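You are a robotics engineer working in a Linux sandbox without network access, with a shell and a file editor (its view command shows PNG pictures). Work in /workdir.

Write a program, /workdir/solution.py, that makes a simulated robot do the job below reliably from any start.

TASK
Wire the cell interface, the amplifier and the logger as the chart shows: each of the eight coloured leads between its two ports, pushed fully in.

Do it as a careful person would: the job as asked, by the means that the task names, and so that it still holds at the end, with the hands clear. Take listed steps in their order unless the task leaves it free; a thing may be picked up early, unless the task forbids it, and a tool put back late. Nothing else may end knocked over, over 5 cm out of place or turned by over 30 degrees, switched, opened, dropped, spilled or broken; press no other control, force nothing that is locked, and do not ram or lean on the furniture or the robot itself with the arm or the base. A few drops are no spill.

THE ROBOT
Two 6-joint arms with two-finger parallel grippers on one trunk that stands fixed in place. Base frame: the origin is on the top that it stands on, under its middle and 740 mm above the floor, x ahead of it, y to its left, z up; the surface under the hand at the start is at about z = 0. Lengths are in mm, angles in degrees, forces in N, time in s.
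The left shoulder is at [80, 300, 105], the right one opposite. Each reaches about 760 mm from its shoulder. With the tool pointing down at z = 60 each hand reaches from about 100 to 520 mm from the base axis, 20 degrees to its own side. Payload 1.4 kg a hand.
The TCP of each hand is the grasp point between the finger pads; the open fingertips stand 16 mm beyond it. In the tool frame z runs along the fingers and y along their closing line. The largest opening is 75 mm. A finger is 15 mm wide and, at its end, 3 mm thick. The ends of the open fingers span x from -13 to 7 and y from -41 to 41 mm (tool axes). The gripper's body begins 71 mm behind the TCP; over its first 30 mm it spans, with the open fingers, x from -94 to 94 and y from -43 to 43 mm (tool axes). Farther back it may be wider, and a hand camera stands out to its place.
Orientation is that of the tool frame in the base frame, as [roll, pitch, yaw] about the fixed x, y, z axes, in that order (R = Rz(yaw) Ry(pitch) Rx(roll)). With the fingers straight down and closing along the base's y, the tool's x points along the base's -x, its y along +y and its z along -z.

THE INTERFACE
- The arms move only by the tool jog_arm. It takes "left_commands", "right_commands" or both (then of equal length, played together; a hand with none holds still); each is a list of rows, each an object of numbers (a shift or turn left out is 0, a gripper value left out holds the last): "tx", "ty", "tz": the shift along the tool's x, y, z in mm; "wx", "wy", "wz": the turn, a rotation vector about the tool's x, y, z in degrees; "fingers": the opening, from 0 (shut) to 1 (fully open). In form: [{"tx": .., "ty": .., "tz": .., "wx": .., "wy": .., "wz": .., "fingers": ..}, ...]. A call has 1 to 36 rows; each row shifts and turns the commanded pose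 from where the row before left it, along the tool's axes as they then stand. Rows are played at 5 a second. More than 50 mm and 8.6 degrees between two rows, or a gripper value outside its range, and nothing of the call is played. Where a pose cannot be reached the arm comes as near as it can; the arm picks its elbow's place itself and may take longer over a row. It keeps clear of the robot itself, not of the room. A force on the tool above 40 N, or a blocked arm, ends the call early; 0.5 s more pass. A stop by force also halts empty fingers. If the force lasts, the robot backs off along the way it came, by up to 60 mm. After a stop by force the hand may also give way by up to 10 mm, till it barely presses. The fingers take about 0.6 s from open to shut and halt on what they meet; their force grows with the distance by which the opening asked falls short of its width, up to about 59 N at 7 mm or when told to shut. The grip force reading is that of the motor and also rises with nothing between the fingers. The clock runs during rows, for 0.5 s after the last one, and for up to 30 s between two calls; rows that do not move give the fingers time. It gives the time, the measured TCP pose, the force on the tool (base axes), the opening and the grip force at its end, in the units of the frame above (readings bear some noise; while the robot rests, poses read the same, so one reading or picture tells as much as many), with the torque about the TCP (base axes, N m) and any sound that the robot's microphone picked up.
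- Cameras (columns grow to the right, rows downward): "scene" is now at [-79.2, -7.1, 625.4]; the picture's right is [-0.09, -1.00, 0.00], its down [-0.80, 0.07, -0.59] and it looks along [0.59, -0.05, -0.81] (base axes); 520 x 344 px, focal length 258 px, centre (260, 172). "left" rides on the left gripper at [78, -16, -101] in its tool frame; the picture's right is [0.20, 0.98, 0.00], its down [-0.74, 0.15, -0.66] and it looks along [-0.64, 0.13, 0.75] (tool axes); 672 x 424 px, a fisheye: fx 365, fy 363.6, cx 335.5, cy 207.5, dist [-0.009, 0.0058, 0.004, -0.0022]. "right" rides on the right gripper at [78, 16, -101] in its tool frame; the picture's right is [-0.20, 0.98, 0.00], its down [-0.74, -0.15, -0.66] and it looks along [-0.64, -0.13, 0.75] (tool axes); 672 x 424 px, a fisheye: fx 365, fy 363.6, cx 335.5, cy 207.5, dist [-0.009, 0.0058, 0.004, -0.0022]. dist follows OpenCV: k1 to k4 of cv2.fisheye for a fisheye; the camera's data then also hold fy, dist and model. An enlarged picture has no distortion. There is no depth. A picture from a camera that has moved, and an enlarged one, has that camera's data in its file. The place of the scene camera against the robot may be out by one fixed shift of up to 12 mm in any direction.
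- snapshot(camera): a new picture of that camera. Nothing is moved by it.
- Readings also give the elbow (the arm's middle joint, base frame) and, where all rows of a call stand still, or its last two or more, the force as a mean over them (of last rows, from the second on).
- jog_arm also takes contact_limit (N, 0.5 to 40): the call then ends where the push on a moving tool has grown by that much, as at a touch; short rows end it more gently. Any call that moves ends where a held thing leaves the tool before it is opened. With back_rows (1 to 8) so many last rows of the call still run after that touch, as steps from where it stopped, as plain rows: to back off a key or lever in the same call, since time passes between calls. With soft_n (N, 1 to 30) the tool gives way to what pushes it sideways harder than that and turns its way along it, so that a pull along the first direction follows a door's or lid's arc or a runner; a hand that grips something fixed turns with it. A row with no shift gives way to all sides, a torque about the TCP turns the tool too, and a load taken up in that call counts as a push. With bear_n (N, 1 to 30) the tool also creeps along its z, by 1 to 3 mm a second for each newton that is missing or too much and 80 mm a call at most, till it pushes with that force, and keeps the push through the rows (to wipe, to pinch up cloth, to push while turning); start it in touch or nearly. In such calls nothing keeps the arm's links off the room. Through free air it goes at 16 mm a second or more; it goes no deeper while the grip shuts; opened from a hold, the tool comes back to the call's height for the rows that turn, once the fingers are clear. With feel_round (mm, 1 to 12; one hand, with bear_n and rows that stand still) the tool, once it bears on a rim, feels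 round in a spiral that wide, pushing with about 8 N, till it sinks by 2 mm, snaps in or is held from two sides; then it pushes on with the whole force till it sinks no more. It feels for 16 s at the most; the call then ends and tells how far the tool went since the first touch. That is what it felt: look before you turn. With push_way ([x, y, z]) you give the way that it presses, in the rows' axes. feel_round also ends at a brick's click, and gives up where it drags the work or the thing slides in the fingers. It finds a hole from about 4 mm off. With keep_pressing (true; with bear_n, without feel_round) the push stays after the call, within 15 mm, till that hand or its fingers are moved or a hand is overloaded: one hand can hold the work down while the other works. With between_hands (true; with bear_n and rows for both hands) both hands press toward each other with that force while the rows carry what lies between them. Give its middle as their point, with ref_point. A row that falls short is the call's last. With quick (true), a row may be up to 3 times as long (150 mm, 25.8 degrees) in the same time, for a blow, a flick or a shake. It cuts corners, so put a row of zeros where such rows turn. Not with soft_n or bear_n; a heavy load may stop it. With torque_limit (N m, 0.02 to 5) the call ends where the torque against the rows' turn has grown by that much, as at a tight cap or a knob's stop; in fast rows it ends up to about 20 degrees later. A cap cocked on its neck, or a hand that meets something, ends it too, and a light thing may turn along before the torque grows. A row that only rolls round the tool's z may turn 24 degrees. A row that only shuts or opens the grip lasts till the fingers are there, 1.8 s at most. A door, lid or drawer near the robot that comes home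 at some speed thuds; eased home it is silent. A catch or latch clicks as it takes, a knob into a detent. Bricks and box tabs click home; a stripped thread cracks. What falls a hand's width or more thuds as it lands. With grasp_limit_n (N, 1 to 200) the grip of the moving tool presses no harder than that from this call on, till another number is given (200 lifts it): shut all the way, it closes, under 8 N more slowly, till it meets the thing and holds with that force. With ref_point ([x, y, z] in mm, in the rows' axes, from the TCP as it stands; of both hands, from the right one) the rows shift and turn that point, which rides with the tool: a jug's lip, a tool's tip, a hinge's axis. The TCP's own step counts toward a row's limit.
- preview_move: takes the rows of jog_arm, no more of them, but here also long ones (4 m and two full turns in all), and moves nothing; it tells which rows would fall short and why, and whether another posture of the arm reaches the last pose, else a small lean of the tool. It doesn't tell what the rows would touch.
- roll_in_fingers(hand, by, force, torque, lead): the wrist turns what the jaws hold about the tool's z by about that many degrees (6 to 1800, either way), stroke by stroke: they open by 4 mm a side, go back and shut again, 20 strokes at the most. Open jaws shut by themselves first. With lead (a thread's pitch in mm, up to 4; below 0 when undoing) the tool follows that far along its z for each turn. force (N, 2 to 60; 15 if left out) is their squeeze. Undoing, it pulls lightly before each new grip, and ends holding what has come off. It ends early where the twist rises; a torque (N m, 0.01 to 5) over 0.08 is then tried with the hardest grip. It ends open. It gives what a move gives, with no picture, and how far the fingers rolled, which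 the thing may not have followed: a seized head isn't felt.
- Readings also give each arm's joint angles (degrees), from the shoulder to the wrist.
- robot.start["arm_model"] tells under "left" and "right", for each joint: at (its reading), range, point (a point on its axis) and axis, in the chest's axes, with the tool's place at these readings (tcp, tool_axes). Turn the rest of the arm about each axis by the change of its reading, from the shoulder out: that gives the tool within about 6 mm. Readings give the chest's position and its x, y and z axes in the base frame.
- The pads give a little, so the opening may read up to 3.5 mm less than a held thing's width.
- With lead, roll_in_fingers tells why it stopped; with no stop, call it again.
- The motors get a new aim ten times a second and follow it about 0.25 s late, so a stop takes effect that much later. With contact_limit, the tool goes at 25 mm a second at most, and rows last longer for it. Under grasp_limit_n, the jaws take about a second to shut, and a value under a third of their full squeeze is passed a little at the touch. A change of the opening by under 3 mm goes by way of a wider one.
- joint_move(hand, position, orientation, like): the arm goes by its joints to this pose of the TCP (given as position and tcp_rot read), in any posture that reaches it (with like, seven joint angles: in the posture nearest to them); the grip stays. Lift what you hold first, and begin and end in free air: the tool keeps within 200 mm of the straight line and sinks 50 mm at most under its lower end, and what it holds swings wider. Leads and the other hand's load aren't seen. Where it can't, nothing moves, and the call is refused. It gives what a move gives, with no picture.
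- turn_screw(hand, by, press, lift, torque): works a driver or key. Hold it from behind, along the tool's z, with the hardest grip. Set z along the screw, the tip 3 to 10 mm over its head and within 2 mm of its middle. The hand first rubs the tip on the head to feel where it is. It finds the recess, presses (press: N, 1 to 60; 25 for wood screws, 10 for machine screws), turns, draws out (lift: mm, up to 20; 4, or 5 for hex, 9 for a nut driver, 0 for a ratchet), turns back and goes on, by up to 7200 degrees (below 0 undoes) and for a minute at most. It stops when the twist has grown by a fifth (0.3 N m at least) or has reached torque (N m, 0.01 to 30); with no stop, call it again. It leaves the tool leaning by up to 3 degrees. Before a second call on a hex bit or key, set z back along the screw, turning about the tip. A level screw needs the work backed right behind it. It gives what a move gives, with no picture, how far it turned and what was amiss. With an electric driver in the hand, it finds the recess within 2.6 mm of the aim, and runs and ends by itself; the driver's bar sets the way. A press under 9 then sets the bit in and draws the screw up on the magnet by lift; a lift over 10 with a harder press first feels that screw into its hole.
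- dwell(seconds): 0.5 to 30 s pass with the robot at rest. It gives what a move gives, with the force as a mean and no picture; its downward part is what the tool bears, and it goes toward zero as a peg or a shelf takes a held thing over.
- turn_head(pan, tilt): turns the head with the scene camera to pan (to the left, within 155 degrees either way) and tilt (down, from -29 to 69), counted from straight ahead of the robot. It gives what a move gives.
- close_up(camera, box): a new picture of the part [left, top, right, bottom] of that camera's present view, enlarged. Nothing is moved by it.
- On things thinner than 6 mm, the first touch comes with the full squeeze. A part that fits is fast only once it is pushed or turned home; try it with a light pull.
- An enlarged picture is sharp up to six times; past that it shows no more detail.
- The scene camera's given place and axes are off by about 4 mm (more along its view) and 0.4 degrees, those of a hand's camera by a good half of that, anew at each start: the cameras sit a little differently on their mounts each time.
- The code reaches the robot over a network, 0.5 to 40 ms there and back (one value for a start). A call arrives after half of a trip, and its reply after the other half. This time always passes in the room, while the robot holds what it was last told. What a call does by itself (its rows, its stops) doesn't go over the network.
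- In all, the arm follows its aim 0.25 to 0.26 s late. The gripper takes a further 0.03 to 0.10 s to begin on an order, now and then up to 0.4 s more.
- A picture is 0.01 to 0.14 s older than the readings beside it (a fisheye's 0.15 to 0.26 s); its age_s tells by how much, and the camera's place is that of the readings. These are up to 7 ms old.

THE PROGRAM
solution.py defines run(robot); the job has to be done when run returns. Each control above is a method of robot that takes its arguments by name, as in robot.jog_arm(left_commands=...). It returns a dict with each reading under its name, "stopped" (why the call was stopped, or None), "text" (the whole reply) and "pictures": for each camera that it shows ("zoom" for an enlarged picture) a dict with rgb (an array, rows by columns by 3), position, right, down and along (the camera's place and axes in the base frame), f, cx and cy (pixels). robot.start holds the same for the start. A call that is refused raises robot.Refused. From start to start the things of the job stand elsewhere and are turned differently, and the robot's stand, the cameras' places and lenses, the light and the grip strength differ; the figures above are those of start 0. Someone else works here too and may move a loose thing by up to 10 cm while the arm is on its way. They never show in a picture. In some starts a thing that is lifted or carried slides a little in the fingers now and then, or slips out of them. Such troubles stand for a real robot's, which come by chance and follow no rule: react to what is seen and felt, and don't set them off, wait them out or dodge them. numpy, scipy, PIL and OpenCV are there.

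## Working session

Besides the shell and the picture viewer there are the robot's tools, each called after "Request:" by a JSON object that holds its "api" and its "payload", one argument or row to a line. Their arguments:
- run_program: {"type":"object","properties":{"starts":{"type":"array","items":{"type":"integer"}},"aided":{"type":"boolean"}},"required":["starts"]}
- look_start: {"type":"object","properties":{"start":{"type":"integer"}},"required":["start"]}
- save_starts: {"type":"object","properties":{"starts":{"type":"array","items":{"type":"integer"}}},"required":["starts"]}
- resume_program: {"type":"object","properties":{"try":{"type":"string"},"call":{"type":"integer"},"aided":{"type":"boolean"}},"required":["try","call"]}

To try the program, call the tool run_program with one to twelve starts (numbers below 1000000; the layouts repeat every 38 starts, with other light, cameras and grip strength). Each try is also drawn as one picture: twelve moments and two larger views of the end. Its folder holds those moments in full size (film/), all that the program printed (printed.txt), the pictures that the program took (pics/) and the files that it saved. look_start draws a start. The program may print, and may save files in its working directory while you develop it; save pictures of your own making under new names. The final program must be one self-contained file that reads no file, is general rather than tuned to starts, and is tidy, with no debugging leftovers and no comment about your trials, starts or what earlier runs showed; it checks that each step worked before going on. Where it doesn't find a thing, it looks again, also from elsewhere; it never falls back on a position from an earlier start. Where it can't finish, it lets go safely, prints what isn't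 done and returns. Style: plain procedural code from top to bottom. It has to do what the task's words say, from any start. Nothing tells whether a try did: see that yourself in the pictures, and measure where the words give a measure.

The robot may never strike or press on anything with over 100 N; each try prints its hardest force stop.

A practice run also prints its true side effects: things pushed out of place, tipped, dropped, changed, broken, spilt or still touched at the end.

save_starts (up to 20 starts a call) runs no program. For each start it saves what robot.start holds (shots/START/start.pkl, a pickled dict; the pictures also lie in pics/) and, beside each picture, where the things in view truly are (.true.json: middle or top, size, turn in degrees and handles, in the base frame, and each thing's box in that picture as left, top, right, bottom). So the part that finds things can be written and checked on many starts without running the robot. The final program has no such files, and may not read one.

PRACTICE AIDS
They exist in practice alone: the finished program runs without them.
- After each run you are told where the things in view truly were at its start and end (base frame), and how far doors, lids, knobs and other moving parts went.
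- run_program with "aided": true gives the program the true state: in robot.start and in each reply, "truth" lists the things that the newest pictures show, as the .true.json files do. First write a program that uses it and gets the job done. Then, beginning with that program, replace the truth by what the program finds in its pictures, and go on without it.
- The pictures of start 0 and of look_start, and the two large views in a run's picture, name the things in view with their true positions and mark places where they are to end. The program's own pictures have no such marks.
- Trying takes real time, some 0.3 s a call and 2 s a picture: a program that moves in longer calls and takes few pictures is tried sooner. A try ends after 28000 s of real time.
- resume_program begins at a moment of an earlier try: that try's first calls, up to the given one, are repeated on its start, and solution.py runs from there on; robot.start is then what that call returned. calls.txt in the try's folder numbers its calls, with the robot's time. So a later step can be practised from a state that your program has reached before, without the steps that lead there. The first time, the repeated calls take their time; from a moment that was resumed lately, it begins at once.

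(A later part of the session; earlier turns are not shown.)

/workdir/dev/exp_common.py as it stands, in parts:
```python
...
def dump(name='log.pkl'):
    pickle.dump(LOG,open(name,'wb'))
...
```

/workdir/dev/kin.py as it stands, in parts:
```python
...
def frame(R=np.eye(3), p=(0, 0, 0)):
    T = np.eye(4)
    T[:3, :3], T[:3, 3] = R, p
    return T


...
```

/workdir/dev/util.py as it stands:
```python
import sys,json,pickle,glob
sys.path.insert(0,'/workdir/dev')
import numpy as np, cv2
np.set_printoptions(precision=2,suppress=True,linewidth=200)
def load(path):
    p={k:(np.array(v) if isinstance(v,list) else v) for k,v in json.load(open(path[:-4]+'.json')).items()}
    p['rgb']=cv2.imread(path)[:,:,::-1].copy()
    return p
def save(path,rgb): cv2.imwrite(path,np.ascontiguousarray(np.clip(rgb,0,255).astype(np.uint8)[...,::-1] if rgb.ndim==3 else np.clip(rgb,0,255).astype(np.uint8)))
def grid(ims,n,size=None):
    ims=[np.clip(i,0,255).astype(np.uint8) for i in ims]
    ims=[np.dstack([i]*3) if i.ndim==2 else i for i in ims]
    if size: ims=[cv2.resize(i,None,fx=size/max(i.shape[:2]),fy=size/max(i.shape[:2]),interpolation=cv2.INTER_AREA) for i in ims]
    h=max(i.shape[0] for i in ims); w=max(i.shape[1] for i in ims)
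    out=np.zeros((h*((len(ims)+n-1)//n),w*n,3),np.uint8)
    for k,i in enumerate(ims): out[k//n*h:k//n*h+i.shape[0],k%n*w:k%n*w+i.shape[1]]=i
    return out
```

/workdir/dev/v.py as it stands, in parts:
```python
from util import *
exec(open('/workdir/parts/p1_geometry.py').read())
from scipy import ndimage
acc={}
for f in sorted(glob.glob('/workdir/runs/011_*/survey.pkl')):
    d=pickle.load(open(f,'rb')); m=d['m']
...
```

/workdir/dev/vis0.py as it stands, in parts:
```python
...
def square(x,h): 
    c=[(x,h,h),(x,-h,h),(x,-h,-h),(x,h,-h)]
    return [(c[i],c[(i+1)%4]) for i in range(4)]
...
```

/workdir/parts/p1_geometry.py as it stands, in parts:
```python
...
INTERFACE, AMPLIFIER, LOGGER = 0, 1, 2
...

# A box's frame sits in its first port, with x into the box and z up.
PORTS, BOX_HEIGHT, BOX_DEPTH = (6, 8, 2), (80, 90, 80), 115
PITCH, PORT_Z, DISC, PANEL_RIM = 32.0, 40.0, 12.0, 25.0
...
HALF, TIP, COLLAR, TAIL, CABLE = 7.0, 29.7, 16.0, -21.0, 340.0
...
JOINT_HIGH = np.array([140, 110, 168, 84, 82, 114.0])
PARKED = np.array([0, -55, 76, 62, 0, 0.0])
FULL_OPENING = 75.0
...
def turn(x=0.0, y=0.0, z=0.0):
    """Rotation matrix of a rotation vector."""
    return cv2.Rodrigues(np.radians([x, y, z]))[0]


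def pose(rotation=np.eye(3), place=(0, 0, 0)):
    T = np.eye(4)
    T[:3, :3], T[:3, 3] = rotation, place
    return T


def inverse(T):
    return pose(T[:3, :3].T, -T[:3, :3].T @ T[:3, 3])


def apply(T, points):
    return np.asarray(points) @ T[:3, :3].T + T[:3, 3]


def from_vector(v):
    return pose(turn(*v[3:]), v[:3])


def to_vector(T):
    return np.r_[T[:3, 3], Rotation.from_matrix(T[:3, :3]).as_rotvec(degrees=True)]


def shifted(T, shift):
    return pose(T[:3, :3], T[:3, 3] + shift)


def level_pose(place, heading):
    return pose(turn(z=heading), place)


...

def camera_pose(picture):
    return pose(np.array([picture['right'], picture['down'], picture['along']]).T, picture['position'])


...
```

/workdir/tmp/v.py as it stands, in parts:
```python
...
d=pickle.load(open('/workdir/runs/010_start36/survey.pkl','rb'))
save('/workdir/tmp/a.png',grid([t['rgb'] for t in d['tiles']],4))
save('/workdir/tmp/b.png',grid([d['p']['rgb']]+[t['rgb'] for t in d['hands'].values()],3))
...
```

```bash
cd /workdir && python - <<'E'
s=open('parts/p1_geometry.py').read()
i=s.index('def camera_pose')
s=s[:i].rstrip()+'\n'
s=s.replace("PARKED = np.array([0, -55, 76, 62, 0, 0.0])","PARKED = np.array([0, -55, 70, 62, 0, 0.0])")
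s=s.replace("""# A box's frame""","""HUES = {'red': 33, 'orange': 56, 'yellow': 78, 'green': 162, 'blue': 249, 'purple': 306}

# A box's frame""")
open('parts/p1_geometry.py','w').write(s)
E
cat > parts/p2_edges.py <<'E'


# ---------------------------------------------------------------- matching shapes to pictures

def given_pose(picture):
    return pose(np.array([picture['right'], picture['down'], picture['along']]).T, picture['position'])


def pixels(picture, points):
    """Where points show in an undistorted picture, whose camera stands at picture['pose']."""
    local = apply(inverse(picture['pose']), points)
    return local[..., :2] / np.maximum(local[..., 2:], 1.0) * picture['f'] + [picture['cx'], picture['cy']]


def sample(image, at):
    at = np.asarray(at, np.float32)
    return cv2.remap(image, at[..., 0], at[..., 1], cv2.INTER_LINEAR)


def grid_of(*axes):
    return np.stack(np.meshgrid(*axes, indexing='ij'), -1).astype(float)


def steps(reach, step):
    return np.arange(-round(reach / step), round(reach / step) + 1) * step


def logarithm(picture, blur):
    return cv2.GaussianBlur(np.log(picture['rgb'].astype(np.float32) + 8), (0, 0), blur)


def edge_field(picture, blur):
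    """The way across the edge at each pixel, as a vector at twice its angle; short if it is faint."""
    image = logarithm(picture, blur)
    gx, gy = cv2.Sobel(image, -1, 1, 0) / 8, cv2.Sobel(image, -1, 0, 1) / 8
    field = np.dstack([(gx * gx - gy * gy).sum(2), (2 * gx * gy).sum(2)])
    return field / (np.linalg.norm(field, axis=2, keepdims=True) + (0.03 / blur) ** 2)


def normals_in(picture, points, tangents):
    along = pixels(picture, points + 0.1 * tangents) - pixels(picture, points)
    along /= np.linalg.norm(along, axis=-1, keepdims=True) + 1e-9
    return np.stack([along[..., 1], -along[..., 0]], -1)


def edge_scores(picture, field, T, outline, shifts):
    """How well an outline at the pose T lies on the picture's edges, for each of the shifts."""
    points, tangents = apply(T, outline[0]), outline[1] @ T[:3, :3].T
    across = normals_in(picture, points + shifts.mean(0), tangents)
    wanted = np.c_[across[:, 0] ** 2 - across[:, 1] ** 2, 2 * across[:, 0] * across[:, 1]]
    found = sample(field, pixels(picture, points + shifts[:, None]))
    return np.maximum(np.einsum('spk,pk->sp', found, wanted), 0).mean(1)


def fit_edges(picture, start, outline, reaches, give):
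    """Moves a pose till its outline lies on the edges. give: how far it may be off, in its own axes.

    Returns the pose, the information that the picture holds about it, and the share of the outline found.
    """
    image, (points, tangents) = logarithm(picture, 1.0), outline
    firmness, moved = np.diag(1 / np.square(give)), np.zeros(6)
    for reach in reaches:
        T = start @ from_vector(moved)
        at = pixels(picture, apply(T, points))
        across = normals_in(picture, apply(T, points), tangents @ T[:3, :3].T)
        offsets = steps(reach + 1, 0.5)
        lines = sample(image, at[:, None] + offsets[:, None] * across[:, None])
        slope, offsets = np.linalg.norm(lines[:, 2:] - lines[:, :-2], axis=2), offsets[2:-2]
        before, here, after = slope[:, :-2], slope[:, 1:-1], slope[:, 2:]
        peaks = np.sqrt(here) * ((here >= before) & (here >= after)) * np.exp(-(offsets / reach) ** 2)
        best = (np.arange(len(at)), peaks.argmax(1))
        bend = np.minimum(before[best] - 2 * here[best] + after[best], -1e-6)
        target = (at * across).sum(1) + offsets[best[1]] + 0.25 * (before[best] - after[best]) / bend
        inside = np.all((at > reach + 2) & (at < np.array(image.shape[1::-1]) - reach - 3), 1)
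        seen = inside & (peaks[best] > 0) & (here[best] > 0.012)
        for _ in range(3):
            misses = np.array([(pixels(picture, apply(start @ from_vector(moved + nudge), points)) * across).sum(1)
                               - target for nudge in np.r_[np.zeros((1, 6)), 0.01 * np.eye(6)]])
            miss, slopes = misses[0], (misses[1:] - misses[0]) / 0.01
            weight = 0.5 * seen / (1 + (miss / max(0.7, reach / 3)) ** 2) ** 2
            information = (slopes * weight) @ slopes.T
            moved -= np.linalg.solve(information + firmness, slopes @ (weight * miss) + firmness @ moved)
    return start @ from_vector(moved), information, np.mean(seen & (abs(miss) < 1)) / max(inside.mean(), 0.2)


def disc_outline(count, dots=40):
    angle = np.tile(np.arange(dots) * 2 * np.pi / dots, count)
    middle = -PITCH * np.repeat(np.arange(count), dots)
    return (np.c_[0 * angle, middle + DISC * np.cos(angle), DISC * np.sin(angle)],
            np.c_[0 * angle, -np.sin(angle), np.cos(angle)])


def behind_body(points, eye):
    """Which points a plug's body hides from the eye; all in the plug's frame."""
    way = eye - points
    way /= np.linalg.norm(way, axis=1, keepdims=True)
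    walls = (np.array([[[-10.5, -6.6, -6.6]], [[10.0, 6.6, 6.6]]]) - points) / (way + 1e-9)
    return walls.max(0).min(1) > np.maximum(walls.min(0).max(1), 0)


def plug_outline(eye, spacing):
    """Points on the edges of a plug that show from the eye, and the edges' directions there."""
    profile = np.array([(-12, 0), (-12, 5), (-10, HALF), (10, HALF), (11.2, 5.8), (11.2, 0)])
    rise = np.diff(profile, axis=0)
    sides = [turn(x=90 * k) for k in range(4)]
    facing = [[(R.T @ eye - [x, 0, half]) @ [-dh, 0, dx] > 0 for (x, half), (dx, dh) in zip(profile, rise)]
              for R in sides]
    edges = []
    for k, R in enumerate(sides):
        for i, (x, half) in enumerate(profile[1:-1], 1):
            if facing[k][i - 1] or facing[k][i]:
                edges.append((R @ [x, -half, half], R @ [x, half, half]))
            if i < 4 and (facing[k][i] or facing[k - 1][i]):
                edges.append((R @ [x, half, half], R @ profile[i + 1, [0, 1, 1]]))
    aside = np.array([0, -eye[2], eye[1]]) / np.hypot(eye[1], eye[2])
    for x0, r0, x1, r1 in ((TAIL, 2.9, -12, 4.3), (11.2, 6, COLLAR, 6), (COLLAR, 1.75, TIP - 2, 1.75)):
        edges += [([x0, 0, 0] + sign * r0 * aside, [x1, 0, 0] + sign * r1 * aside) for sign in (1, -1)]
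    points, tangents = [], []
    for a, b in edges:
        length = np.linalg.norm(b - a)
        count = round(length * np.linalg.norm(np.cross(b - a, eye)) / length / np.linalg.norm(eye) / spacing)
        points += [a + (b - a) * (k + 0.5) / count for k in range(count)]
        tangents += [(b - a) / length] * count
    shown = ~behind_body(np.array(points), eye)
    return np.array(points)[shown], np.array(tangents)[shown]


def eye_of(picture, T):
    return apply(inverse(T), picture['pose'][:3, 3])


def colour_masks(rgb, ground):
    """For each lead, where a picture has its colour; ground is the colour of the bare table."""
    ratio = (rgb + np.float32(1)) / (ground + np.float32(1))
    red, green, blue = ratio[..., 0], ratio[..., 1], ratio[..., 2]
    a, b, light = 0.866 * (red - green), (red + green) / 2 - blue, ratio.max(2)
    hue, vivid = np.degrees(np.arctan2(b, a)), np.hypot(a, b) / light
    masks = {colour: (vivid > 0.28) & (abs((hue - middle + 180) % 360 - 180) < (11 if middle < 90 else 25))
             for colour, middle in HUES.items()}
    masks['white'] = (vivid < 0.22) & (light > 1.2)
    masks['black'] = (vivid < 0.3) & (light < 0.6)
    return masks


def colour_scores(picture, mask, T, shifts):
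    """How well a plug at T fits a mask, for each shift: filled body and tail, bare pin and flanks."""
    body = grid_of(steps(8, 4), steps(5, 5), steps(5, 5)).reshape(-1, 3)
    tail = grid_of([-14, -17, -20, -23], [0], [0]).reshape(-1, 3)
    pin = grid_of([14, 17, 20, 23], [0], [0]).reshape(-1, 3)
    flanks = grid_of(steps(8, 4), [-10, 10], [-3, 3]).reshape(-1, 3)
    scores = 0
    for points, weight in ((body, 1.0), (tail, 0.25), (pin, -0.25), (flanks, -0.3)):
        points = points if points is body else points[~behind_body(points, eye_of(picture, T))]
        if len(points):
            scores = scores + weight * sample(mask, pixels(picture, apply(T, points) + shifts[:, None])).mean(1)
    return scores


def search_plug(picture, field, mask, poses, shifts, spacing=2.0):
    """The best of the poses with the best of the shifts, and its score. mask may be None."""
    best = (-1, None)
    for T in poses:
        scores = edge_scores(picture, field, T, plug_outline(eye_of(picture, T), spacing), shifts)
        if mask is not None:
            scores = scores + colour_scores(picture, mask, T, shifts)
        if scores.max() > best[0]:
            best = (scores.max(), shifted(T, shifts[scores.argmax()]))
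    return best
E
cat > dev/t_rack.py <<'E'
from util import *
import time
for n in ('p1_geometry','p2_edges'): exec(open(f'/workdir/parts/{n}.py').read())
def find_boxes(view):
    """The poses of the three boxes, from the rows of discs on their panels."""
    step, field = 1.5, edge_field(view, 1.2)
    spots = grid_of(np.arange(300, 540, step), np.arange(-520, 560, step), [PORT_Z])[:, :, 0]
    discs = {}
    for yaw in range(-30, 31, 15):
        score = np.hstack([edge_scores(view, field, level_pose((0, 0, 0), yaw), disc_outline(1, 20),
                                       strip.reshape(-1, 3)).reshape(strip.shape[:2])
                           for strip in np.array_split(spots, 24, axis=1)])
        discs[yaw] = cv2.GaussianBlur(cv2.dilate(score, np.ones((3, 3))), (0, 0), 0.8)
    face = np.mean([sample(logarithm(view, 1.5), pixels(view, spots + [0, y, 0])) for y in (-7, 7)], 0)
    light = face.mean(2)
    boxes = [None] * 3
    for box in (AMPLIFIER, INTERFACE, LOGGER):
        best = -np.inf
        for yaw in range(-36, 37):
            way = turn(z=yaw)[:2, 1] * PITCH / step
            def port(image, k):
                return cv2.warpAffine(image, np.c_[np.eye(2), k * way[::-1]], image.shape[::-1])
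            near = discs[min(discs, key=lambda other: abs(other - yaw))]
            score = np.mean([port(near, k) for k in range(PORTS[box])], 0)
            if box == AMPLIFIER:
                score += 0.15 * np.clip(port(light, 6) - port(light, 7), 0, 1)
            else:
                left = apply(inverse(boxes[AMPLIFIER]), spots)
                gap = left[..., 1] - 5 * PITCH if box == INTERFACE else -left[..., 1] - 7 * PITCH
                score *= (gap > 35) & (gap < 130) & (abs(left[..., 0]) < 110)
            if score.max() > best:
                best, boxes[box] = score.max(), level_pose(spots.reshape(-1, 3)[score.argmax()], yaw)
        print(round(best,2),end=' ')
    return boxes
ims=[];res={}
for f in sorted(glob.glob('/workdir/runs/011_*/survey.pkl')):
    d=pickle.load(open(f,'rb')); m=d['m']; m['pose']=given_pose(m)
    t=time.time(); boxes=find_boxes(m); im=m['rgb'].copy()
    print(f.split('/')[-2],round(time.time()-t,1))
    out=[]
    for b,T in enumerate(boxes):
        T2,I,share=fit_edges(m,T,disc_outline(PORTS[b]),(4,3,2,2),(15,15,15,1,1,5))
        print('  ',to_vector(T2),round(share,2),np.sqrt(np.diag(np.linalg.inv(I+1e-6*np.eye(6)))))
        for u in pixels(m,apply(T2,disc_outline(PORTS[b],16)[0])): cv2.circle(im,tuple(int(a) for a in u.round()),0,(255,0,255))
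        out.append(T2)
    res[f]=out
    c=pixels(m,apply(boxes[1],[0,-90,0])).astype(int)
    ims.append(im[max(c[1]-70,0):c[1]+60,c[0]-440:c[0]+400]*(110/np.median(im)))
save('/workdir/tmp/a.png',grid(ims,2))
pickle.dump(res,open('/workdir/data/boxes.pkl','wb'))
E
python dev/t_rack.py
```

```text
1.07 0.95 0.96 011_start0 2.8
   [385.86 233.81  34.16   0.01  -0.79   6.66] 1.0 [1.19 0.31 1.39 1.03 0.82 0.86]
   [417.13  11.35  37.28   0.18   0.33   0.6 ] 0.88 [2.35 0.22 2.72 0.71 0.77 0.61]
   [ 415.7  -272.08   41.35    0.02    0.11    0.5 ] 1.0 [ 8.99  4.94 10.33  2.09  1.59  1.64]
1.06 0.98 0.96 011_start1 2.9
   [404.69 225.2   40.02   0.01  -0.22  -0.15] 1.0 [1.46 0.63 1.71 1.   0.84 0.84]
   [401.84   3.32  42.8    0.1    0.7    0.06] 0.91 [2.26 0.24 2.66 0.67 0.75 0.57]
   [ 398.63 -280.38   46.17    0.02    0.46   -0.17] 1.0 [ 8.69  5.09 10.25  2.06  1.6   1.59]
1.0 0.97 0.93 011_start10 3.2
   [350.46 133.34  34.51  -0.05   0.77  -0.11] 1.0 [1.04 0.17 1.39 1.02 0.74 0.77]
   [347.53 -87.8   38.04   0.57   1.26   0.33] 0.96 [2.85 0.76 3.81 0.68 0.73 0.51]
   [ 330.88 -376.22   41.26    0.15    0.41    1.26] 1.0 [ 7.98  7.74 11.4   1.86  1.38  1.21]
1.05 0.97 0.94 011_start12 2.8
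   [411.89 340.7   30.49  -0.17   0.19   0.07] 1.0 [2.61 1.81 3.07 0.9  0.87 0.77]
   [413.51 119.46  29.5    0.37   0.91   0.56] 0.91 [1.44 0.19 1.7  0.72 0.78 0.62]
   [ 409.27 -163.46   35.76    0.2     0.3     0.37] 1.0 [8.05 2.76 9.46 2.5  1.61 1.92]
1.03 0.93 0.96 011_start15 3.1
   [379.15 145.56  27.57   0.1    0.01   6.46] 1.0 [1.51 0.16 1.87 1.04 0.78 0.84]
   [410.67 -83.13  28.8    0.59   0.81   0.61] 0.89 [3.17 0.72 3.76 0.68 0.8  0.57]
   [ 390.93 -362.12   35.78    0.32    0.29  -15.56] 1.0 [8.97 3.93 9.5  2.12 1.74 1.84]
1.06 0.97 0.94 011_start2 3.2
   [418.19 138.03  41.22  -0.18   0.23  -0.02] 1.0 [1.18 0.18 1.35 0.99 0.82 0.86]
   [416.54 -83.32  43.67   0.37   0.87   0.44] 0.93 [3.25 0.73 3.71 0.66 0.79 0.58]
   [ 415.04 -366.75   46.23   -0.11    0.36   -0.1 ] 1.0 [ 9.57  7.04 10.91  1.86  1.62  1.48]
1.07 0.96 0.96 011_start22 3.2
   [379.45 135.37  35.14   0.11  -0.47   4.41] 1.0 [1.43 0.16 1.77 1.03 0.78 0.82]
   [398.11 -87.58  37.81   0.49   0.78   0.49] 0.9 [3.12 0.75 3.73 0.68 0.77 0.57]
   [ 396.11 -369.77   40.62    0.22    0.32    0.3 ] 1.0 [ 9.48  7.29 11.36  1.96  1.58  1.44]
1.07 0.98 0.92 011_start26 3.0
   [413.68 143.21  40.63   0.06  -0.96   0.41] 1.0 [1.25 0.19 1.46 1.03 0.81 0.87]
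   [413.31 -78.51  42.71   0.19   0.32   0.58] 0.9 [3.08 0.68 3.55 0.67 0.78 0.58]
   [ 400.83 -370.37   43.63    0.06    0.13   -7.6 ] 1.0 [ 9.5   5.38 10.22  1.95  1.6   1.63]
1.06 0.98 0.95 011_start33 2.8
   [414.14 129.88  35.63  -0.1   -0.71   0.48] 1.0 [1.32 0.16 1.54 1.04 0.81 0.88]
   [411.84 -91.37  41.09   0.34   0.54   0.86] 0.87 [3.28 0.85 3.82 0.68 0.81 0.58]
   [ 410.19 -381.46   44.79   -0.08    0.31    0.7 ] 1.0 [ 9.45  7.3  10.91  1.79  1.57  1.39]
1.08 0.98 0.95 011_start36 3.0
   [402.15 432.14  42.2    0.29  -0.51   0.14] 1.0 [3.29 2.96 3.86 0.83 0.86 0.7 ]
   [400.69 209.2   43.49   0.17   0.82   0.04] 0.89 [0.9  0.27 1.06 0.71 0.76 0.61]
   [398.19 -75.92  45.75   0.02   0.36  -0.08] 1.0 [6.19 1.14 7.31 2.46 1.52 1.91]
1.07 0.98 0.95 011_start37 3.0
   [407.56 177.09  37.67   0.01  -0.08  -0.38] 1.0 [1.14 0.32 1.34 0.98 0.8  0.82]
   [404.54 -44.48  39.49   0.49   0.87   0.02] 0.92 [2.74 0.46 3.23 0.68 0.78 0.58]
   [ 395.72 -334.54   42.32    0.18    0.42   -9.85] 1.0 [8.91 4.18 9.63 2.1  1.66 1.76]
1.07 0.97 0.95 011_start6 3.1
   [387.7  181.37  39.95  -0.05  -0.84   3.39] 1.0 [1.16 0.23 1.39 1.03 0.8  0.85]
   [408.81 -43.62  43.26   0.27   0.59   0.27] 0.88 [2.74 0.45 3.18 0.69 0.78 0.59]
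   [ 407.28 -327.85   45.26   -0.08    0.32   -0.06] 1.0 [ 9.08  6.08 10.53  1.9   1.58  1.5 ]
```

View /workdir/tmp/a.png

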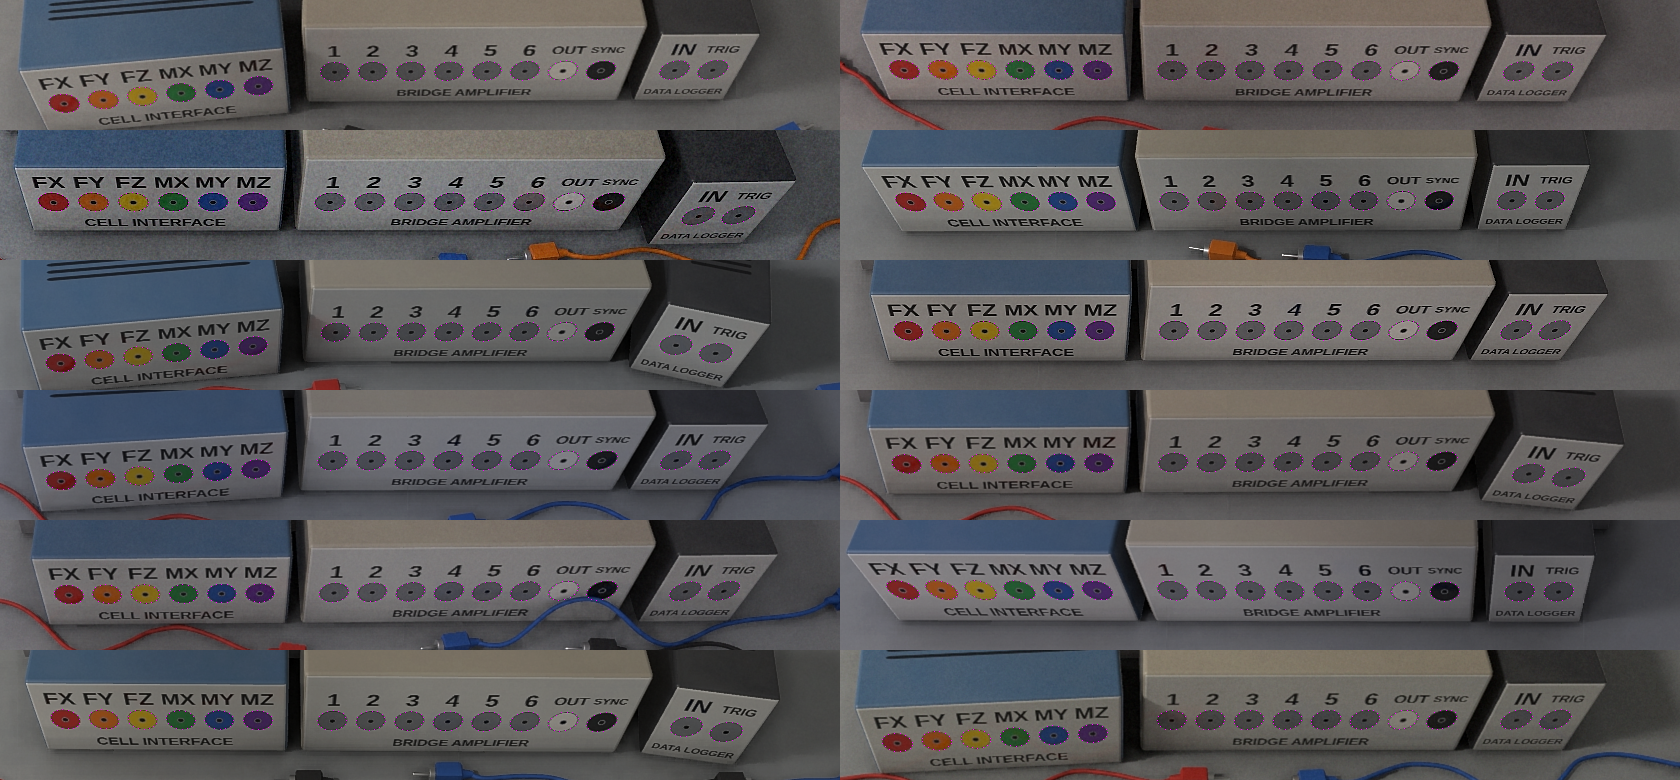

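```bash
cd /workdir && cat > dev/t_pitch.py <<'E'
from util import *
for n in ('p1_geometry','p2_edges'): exec(open(f'/workdir/parts/{n}.py').read())
L=pickle.load(open('/workdir/runs/006_start0/log.pkl','rb'))
print([(t,p['f'],p['rgb'].shape[0]) for t,p,s in L][:30])
E
python dev/t_pitch.py; cat dev/e2.py
```

```text
[('left', 612.9, 672), ('left', 612.9, 672), ('left', 612.9, 672), ('left', 612.9, 672), ('left', 612.9, 672), ('left', 612.9, 672), ('left', 612.9, 672), ('left', 612.9, 672), ('left', 612.9, 672), ('left', 612.9, 672), ('left', 612.9, 672), ('left', 612.9, 672), ('right', 612.9, 672), ('right', 612.9, 672), ('right', 612.9, 672), ('right', 612.9, 672), ('right', 612.9, 672), ('right', 612.9, 672), ('right', 612.9, 672), ('right', 612.9, 672), ('right', 612.9, 672), ('right', 612.9, 672), ('right', 612.9, 672), ('right', 612.9, 672), ('side', 1339.0, 344), ('own', 365.0, 424), ('other', 612.9, 672)]
def run(robot):
    init(robot)
    go(robot,'right',tool_pose([250,-420,150],-40,20))
    go(robot,'left',tool_pose([300,300,150],0,20))
    for h,ys in (('left',(230,150,50,-50)),('right',(-230,-130,-30,70,170))):
        if h=='right':
            go(robot,'left',tool_pose([300,200,150],0,20))
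            go(robot,'left',tool_pose([250,420,150],40,20))
            go(robot,'right',tool_pose([300,-300,150],0,20))
        for y in ys:
            for x,z,tilt,hd in ((340,70,25,0),(370,50,30,10*SIDE[h]),(330,120,15,-20*SIDE[h])):
                B=tool_pose([x,y,z],hd,tilt)
                q=ik(h,B)
                if q is None or (q<LOW).any() or (q>HIGH).any(): print('skip',h,x,y,q); continue
                s=go(robot,h,B,fingers=1.0)
                r=robot.close_up(camera=h,box=[170,10,500,300])
                keep(h,r['pictures']['zoom'],s)
    go(robot,'right',tool_pose([300,-100,150],0,20))
    s=go(robot,'right',tool_pose([300,-50,60],90,0),fingers=0.2)
    p=robot.start['pictures']['scene']
    def px(P):
        d=np.array(P)-p['position']
        return p['cx']+p['f']*d@p['right']/(d@p['along']),p['cy']+p['f']*d@p['down']/(d@p['along'])
    u,v=px([300,-30,100])
    r=robot.close_up(camera='scene',box=[int(u-50),int(v-33),int(u+50),int(v+33)]); keep('side',r['pictures']['zoom'],s)
    r=robot.snapshot(camera='right'); keep('own',r['pictures']['right'],s)
    s=go(robot,'left',tool_pose([200,200,150],-30,25))
    s=go(robot,'left',tool_pose([240,80,90],-50,45))
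    r=robot.close_up(camera='left',box=[170,10,500,300]);keep('other',r['pictures']['zoom'],s)
    dump()
```

```bash
cd /workdir && cat > dev/t_pitch.py <<'E'
from util import *
from scipy.optimize import least_squares
for n in ('p1_geometry','p2_edges'): exec(open(f'/workdir/parts/{n}.py').read())
L=pickle.load(open('/workdir/runs/006_start0/log.pkl','rb'))[:24]
B=[level_pose([382.15,231.4,39],6.4),level_pose([415.7,11,39],0.2),level_pose([418.3,-274.8,39],.5)]
def search_box(p,T,n):
    field=edge_field(p,2.5); best=(-1,)
    sh=grid_of(steps(12,4),steps(15,1),steps(15,1)).reshape(-1,3)
    for r in steps(4,2):
      for yw in steps(4,4):
        c=np.array([0,np.clip(eye_of(p,T)[1],-32*(n-1),0),0])
        T2=T@pose(place=c)@pose(turn(x=r,z=yw))@pose(place=-c)
        s=edge_scores(p,field,T2,disc_outline(n,12),sh)
        if s.max()>best[0]: best=(s.max(),shifted(T2,sh[s.argmax()]))
    return best
obs=[];ims=[]
for i,(h,p,s) in enumerate(L):
    p['pose']=given_pose(p)
    for b,T in enumerate(B):
        at=pixels(p,apply(T,[[0,-32*k,0] for k in range(PORTS[b])]))
        if ((at>30)&(at<640)).all(1).sum()<2: continue
        sc,T2=search_box(p,T,PORTS[b])
        T2,I,share=fit_edges(p,T2,disc_outline(PORTS[b]),(8,5,3,2,2),(15,15,15,5,5,5))
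        if share<0.5: continue
        obs.append((i,b,inverse(p['pose'])@T2,I,share))
        line=[]
        for k in range(PORTS[b]):
            g=grid_of(-steps(16,.1),-steps(16,.1)); P=np.dstack([0*g[...,0],g[...,1]-32*k,g[...,0]])
            at=pixels(p,apply(T2,P))
            if at.min()<0 or at.max()>671: continue
            im=sample(p['rgb'],at)
            if len(ims)<40 and i%3==1: ims.append(im)
            pt,tg=disc_outline(1)
            Tk=T2@pose(place=[0,-32*k,0])
            D,_,s1=fit_edges(p,Tk,(pt,tg),(3,2,2),(.001,2,2,.001,.001,.001))
            H,_,s2=fit_edges(p,Tk,(pt*2.2/12,tg),(4,2,2),(.001,2,2,.001,.001,.001))
            if s1>0.8: line.append((k,to_vector(inverse(Tk)@D)[1:3].round(2).tolist(),to_vector(inverse(D)@H)[1:3].round(2).tolist()))
        if i%3==1: print(i,h,b,round(share,2),to_vector(inverse(T)@T2),line)
pickle.dump(obs,open('/workdir/data/obs0.pkl','wb'))
save('/workdir/tmp/a.png',grid(ims,8,200))
E
python dev/t_pitch.py
```

```text
1 left 0 0.77 [-3.42 -1.12  5.38 -0.5   0.17  2.41] [(0, [0.06, 0.03], [0.12, -0.21]), (1, [-0.03, -0.05], [-0.2, -0.16])]
4 left 0 0.86 [-6.98 -3.08  5.59 -1.42 -1.24  2.64] [(0, [0.0, 0.03], [0.35, -0.25]), (2, [0.02, 0.0], [0.15, -0.18]), (3, [0.01, 0.02], [0.03, -0.13])]
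7 left 0 0.83 [-12.47  -6.55   1.11  -2.59  -1.31   2.33] [(4, [-0.07, 0.02], [0.27, -0.13]), (5, [0.03, -0.0], [0.12, -0.15])]
10 left 1 0.88 [-8.85 -9.56  8.34 -2.73 -0.68  2.2 ] [(0, [-0.08, -0.01], [0.23, -0.1]), (1, [0.0, 0.01], [0.07, -0.11]), (2, [-0.04, -0.02], [0.08, -0.08])]
13 right 1 0.87 [-11.96  -1.    -9.79  -2.57   0.05   1.58] [(7, [-0.0, 0.01], [0.02, -0.07])]
13 right 2 0.5 [-9.61  0.57  4.22 -0.56 -1.28 -3.58] []
16 right 1 0.8 [-6.68 -1.17 -2.21 -2.05  0.93  1.34] [(4, [0.05, 0.0], [0.01, -0.11]), (5, [-0.04, 0.04], [-0.15, -0.09]), (6, [-0.02, -0.04], [-0.61, -0.05])]
19 right 1 0.59 [-5.48  0.28  3.51 -1.61 -0.29  2.68] [(1, [0.08, -0.0], [-0.05, -0.06])]
22 right 0 0.92 [-2.6   2.28 -0.66 -2.13 -0.38  0.5 ] [(4, [0.0, -0.0], [0.15, 0.16]), (5, [0.02, 0.0], [-0.11, -0.15])]
22 right 1 0.51 [-0.26  0.67  7.33  2.21  0.09  4.98] [(0, [0.01, -0.0], [-0.73, -0.12])]
```

View /workdir/tmp/a.png

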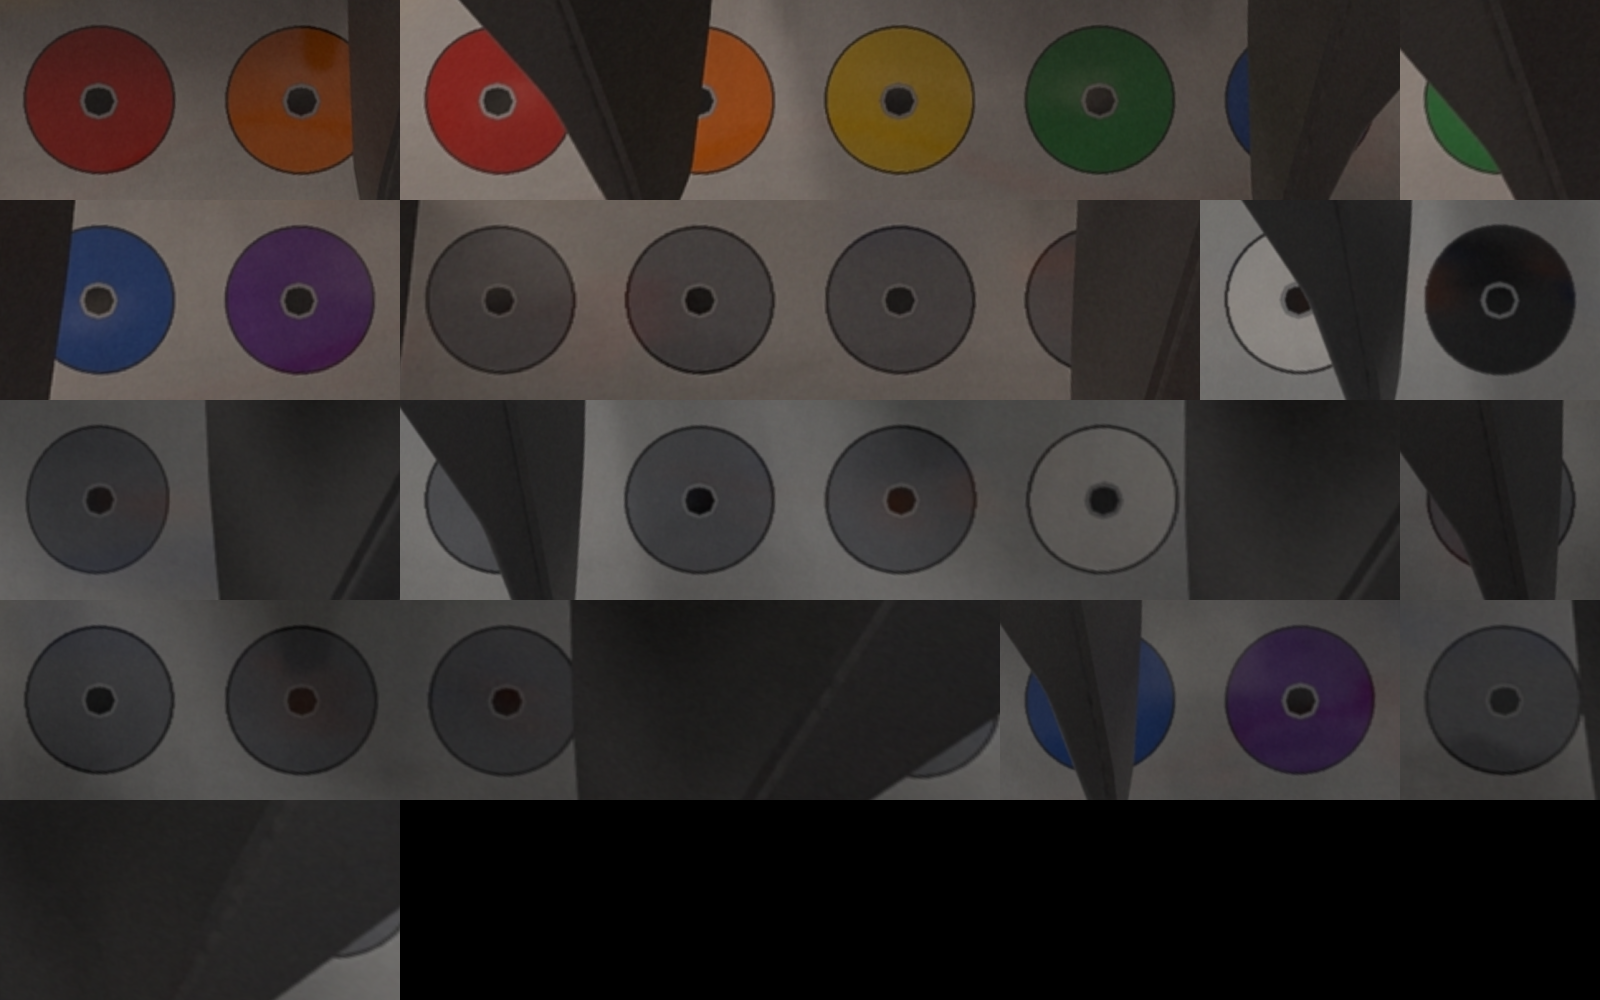

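```bash
cd /workdir && cat > dev/t_plug.py <<'E'
from util import *
import time
for n in ('p1_geometry','p2_edges'): exec(open(f'/workdir/parts/{n}.py').read())
TABLE = grid_of(np.arange(0, 560), np.arange(-760, 761), [HALF])[:, :, 0]
def box_corners(box):
    return grid_of([0, BOX_DEPTH], [PANEL_RIM, -PANEL_RIM - PITCH * (PORTS[box] - 1)], [-PORT_Z, BOX_HEIGHT[box] - PORT_Z]).reshape(-1, 3)
def find_wall(view):
    light = sample(logarithm(view, 1.0).mean(2), pixels(view, TABLE[200:] * [1, 1, 0]))
    slope = np.median(abs(cv2.Sobel(light, -1, 1, 0)), axis=0)
    slope = cv2.dilate(slope[None], np.ones((1,1)))[0]
    right=slope[:420]; left=slope[1100:]
    return right.argmax()-760, right.max(), np.median(right), left.argmax()+340,left.max()
def find_plugs(view, boxes):
    at = pixels(view, TABLE)
    above = sample(view['rgb'], at)
    ground = cv2.medianBlur(above, 51)
    covered = np.zeros(view['rgb'].shape[:2], np.uint8)
    for box, T in enumerate(boxes):
        cv2.fillConvexPoly(covered, cv2.convexHull(pixels(view, apply(T, box_corners(box))).astype(np.int32)), 1)
    bare = (sample(1 - covered, at) > 0)
    field = edge_field(view, 1.0)
    shifts = grid_of(steps(6, 1.5), steps(6, 1.5), [0]).reshape(-1, 3)
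    plugs = []
    for colour, mask in colour_masks(above, ground).items():
        filled = cv2.GaussianBlur((mask & bare).astype(np.float32), (0, 0), 5)
        found=[]
        for _ in range(8):
            spot = np.unravel_index(filled.argmax(), filled.shape)
            if filled[spot] < 0.5: break
            ff=filled[spot]
            cv2.circle(filled, spot[::-1], 16, 0, -1)
            near = crop(view, TABLE[spot], 50)
            own = colour_masks(near['rgb'], ground[spot])[colour].astype(np.float32)
            field = edge_field(near, 1.0)
            score, T = search_plug(near, field, own, [level_pose(TABLE[spot], h) for h in range(0, 360, 12)], shifts)
            score, T = search_plug(near, field, own, [T@pose(turn(z=h)) for h in steps(9,3)], shifts/3,1.0)
            found.append((score,T,ff))
        plugs.append((colour,sorted(found,key=lambda f:-f[0])))
    return plugs
def crop(picture, point, half):
    left, top = np.maximum(pixels(picture, point) - half, 0).astype(int)
    return dict(picture, rgb=picture['rgb'][top:top + 2 * half, left:left + 2 * half], cx=picture['cx'] - left, cy=picture['cy'] - top)
ims=[];res=pickle.load(open('/workdir/data/boxes.pkl','rb'))
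for f in sorted(glob.glob('/workdir/runs/011_*/survey.pkl')):
    d=pickle.load(open(f,'rb')); m=d['m']; m['pose']=given_pose(m)
    t=time.time(); plugs=find_plugs(m,res[f])
    print(f.split('/')[-2],round(time.time()-t,1),np.array(find_wall(m)),res[f][1][1,3].round(),' '.join(c[:3]+':'+','.join('%.2f'%s[0] for s in fs[:3]) for c,fs in plugs))
    for c,fs in plugs:
        for s,T,ff in fs[:2]:
            near=crop(m,T[:3,3],30); im=cv2.resize(near['rgb']*(110/np.median(near['rgb'])),None,fx=2,fy=2).clip(0,255).astype(np.uint8)
            for u in pixels(near,apply(T,plug_outline(eye_of(m,T),2.5)[0])): cv2.circle(im,tuple(int(a) for a in (u*2+.5).round()),0,(0,255,255))
            ims.append(im)
save('/workdir/tmp/a.png',grid(ims,16))
E
python dev/t_plug.py
```

```text
011_start0 7.6 [-636.      1.      0.02  555.      2.37] 11.0 red:1.82,1.81,1.37 ora:1.85,1.81,1.51 yel:1.87,1.85,1.46 gre:1.85,1.84,1.48 blu:1.86,1.84,1.58 pur:1.87,1.83,1.46 whi:1.60,1.34,1.34 bla:1.79,1.79,1.69
011_start1 7.6 [-649.      0.77    0.03  553.      2.88] 3.0 red:1.76,1.75,1.39 ora:1.90,1.84,1.52 yel:1.85,1.84,1.48 gre:1.90,1.79,1.59 blu:1.84,1.82,1.48 pur:1.84,1.81,1.41 whi:1.60,1.43,1.39 bla:1.88,1.73,1.47
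011_start10 7.6 [-729.      1.      0.06  457.      4.29] -88.0 red:1.82,1.81,1.43 ora:1.86,1.78,1.51 yel:1.83,1.81,1.48 gre:1.84,1.83,1.54 blu:1.80,1.79,1.44 pur:1.82,1.81,1.42 whi:1.63,1.51,1.36 bla:1.81,1.78,1.45
011_start12 7.3 [-520.      1.1     0.02  657.      3.41] 119.0 red:1.85,1.85,1.42 ora:1.76,1.73,1.38 yel:1.90,1.88,1.45 gre:1.83,1.82,1.56 blu:1.76,1.75,1.36 pur:1.81,1.80,1.42 whi:1.52,1.34,1.33 bla:1.85,1.83,1.45
011_start15 6.6 [-713.      1.48    0.03  457.      3.79] -83.0 red:1.82,1.77,1.36 ora:1.88,1.84,1.48 yel:1.94,1.89,1.48 gre:1.91,1.77,1.57 blu:1.85,1.81,1.50 pur:1.84,1.83,1.39 whi:1.35,1.34,1.33 bla:1.73,1.66,1.57
011_start2 7.4 [-735.      0.82    0.03  465.      3.92] -83.0 red:1.85,1.81,1.42 ora:1.80,1.75,1.41 yel:1.92,1.88,1.45 gre:1.82,1.81,1.45 blu:1.80,1.76,1.48 pur:1.83,1.80,1.40 whi:1.36,1.33,1.29 bla:1.77,1.73,1.45
011_start22 7.8 [-728.      0.97    0.02  459.      3.75] -88.0 red:1.84,1.77,1.45 ora:1.83,1.81,1.47 yel:1.91,1.85,1.53 gre:1.85,1.82,1.45 blu:1.82,1.77,1.49 pur:1.86,1.79,1.41 whi:1.62,1.50,1.35 bla:1.86,1.83,1.67
011_start26 8.0 [-728.      1.99    0.03  472.      2.32] -79.0 red:1.81,1.76,1.36 ora:1.82,1.81,1.44 yel:1.92,1.86,1.51 gre:1.95,1.88,1.54 blu:1.85,1.81,1.46 pur:1.86,1.79,1.40 whi:1.44,1.35,1.34 bla:1.77,1.69,1.48
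011_start33 7.5 [-742.      0.71    0.03  453.      3.36] -91.0 red:1.77,1.77,1.38 ora:1.78,1.77,1.47 yel:1.89,1.89,1.53 gre:1.82,1.80,1.48 blu:1.76,1.74,1.48 pur:1.82,1.74,1.38 whi:1.60,1.41,1.40 bla:1.75,1.67,1.43
011_start36 8.1 [-436.      1.47    0.01  465.      0.02] 209.0 red:1.79,1.70,1.42 ora:1.77,1.77,1.42 yel:1.93,1.84,1.54 gre:1.80,1.80,1.42 blu:1.80,1.76,1.35 pur:1.92,1.87,1.49 whi:1.50,1.34,1.33 bla:1.83,1.80,1.45
011_start37 7.9 [-688.      1.01    0.02  504.      3.31] -44.0 red:1.84,1.80,1.38 ora:1.88,1.77,1.70 yel:1.86,1.85,1.50 gre:1.85,1.78,1.48 blu:1.78,1.76,1.41 pur:1.87,1.86,1.45 whi:1.60,1.47,1.44 bla:1.85,1.70,1.41
011_start6 7.5 [-696.      2.2     0.03  505.      3.5 ] -44.0 red:1.79,1.76,1.50 ora:1.82,1.81,1.49 yel:1.94,1.89,1.53 gre:1.85,1.79,1.51 blu:1.79,1.74,1.49 pur:1.90,1.84,1.44 whi:1.62,1.41,1.36 bla:1.81,1.67,1.57
```

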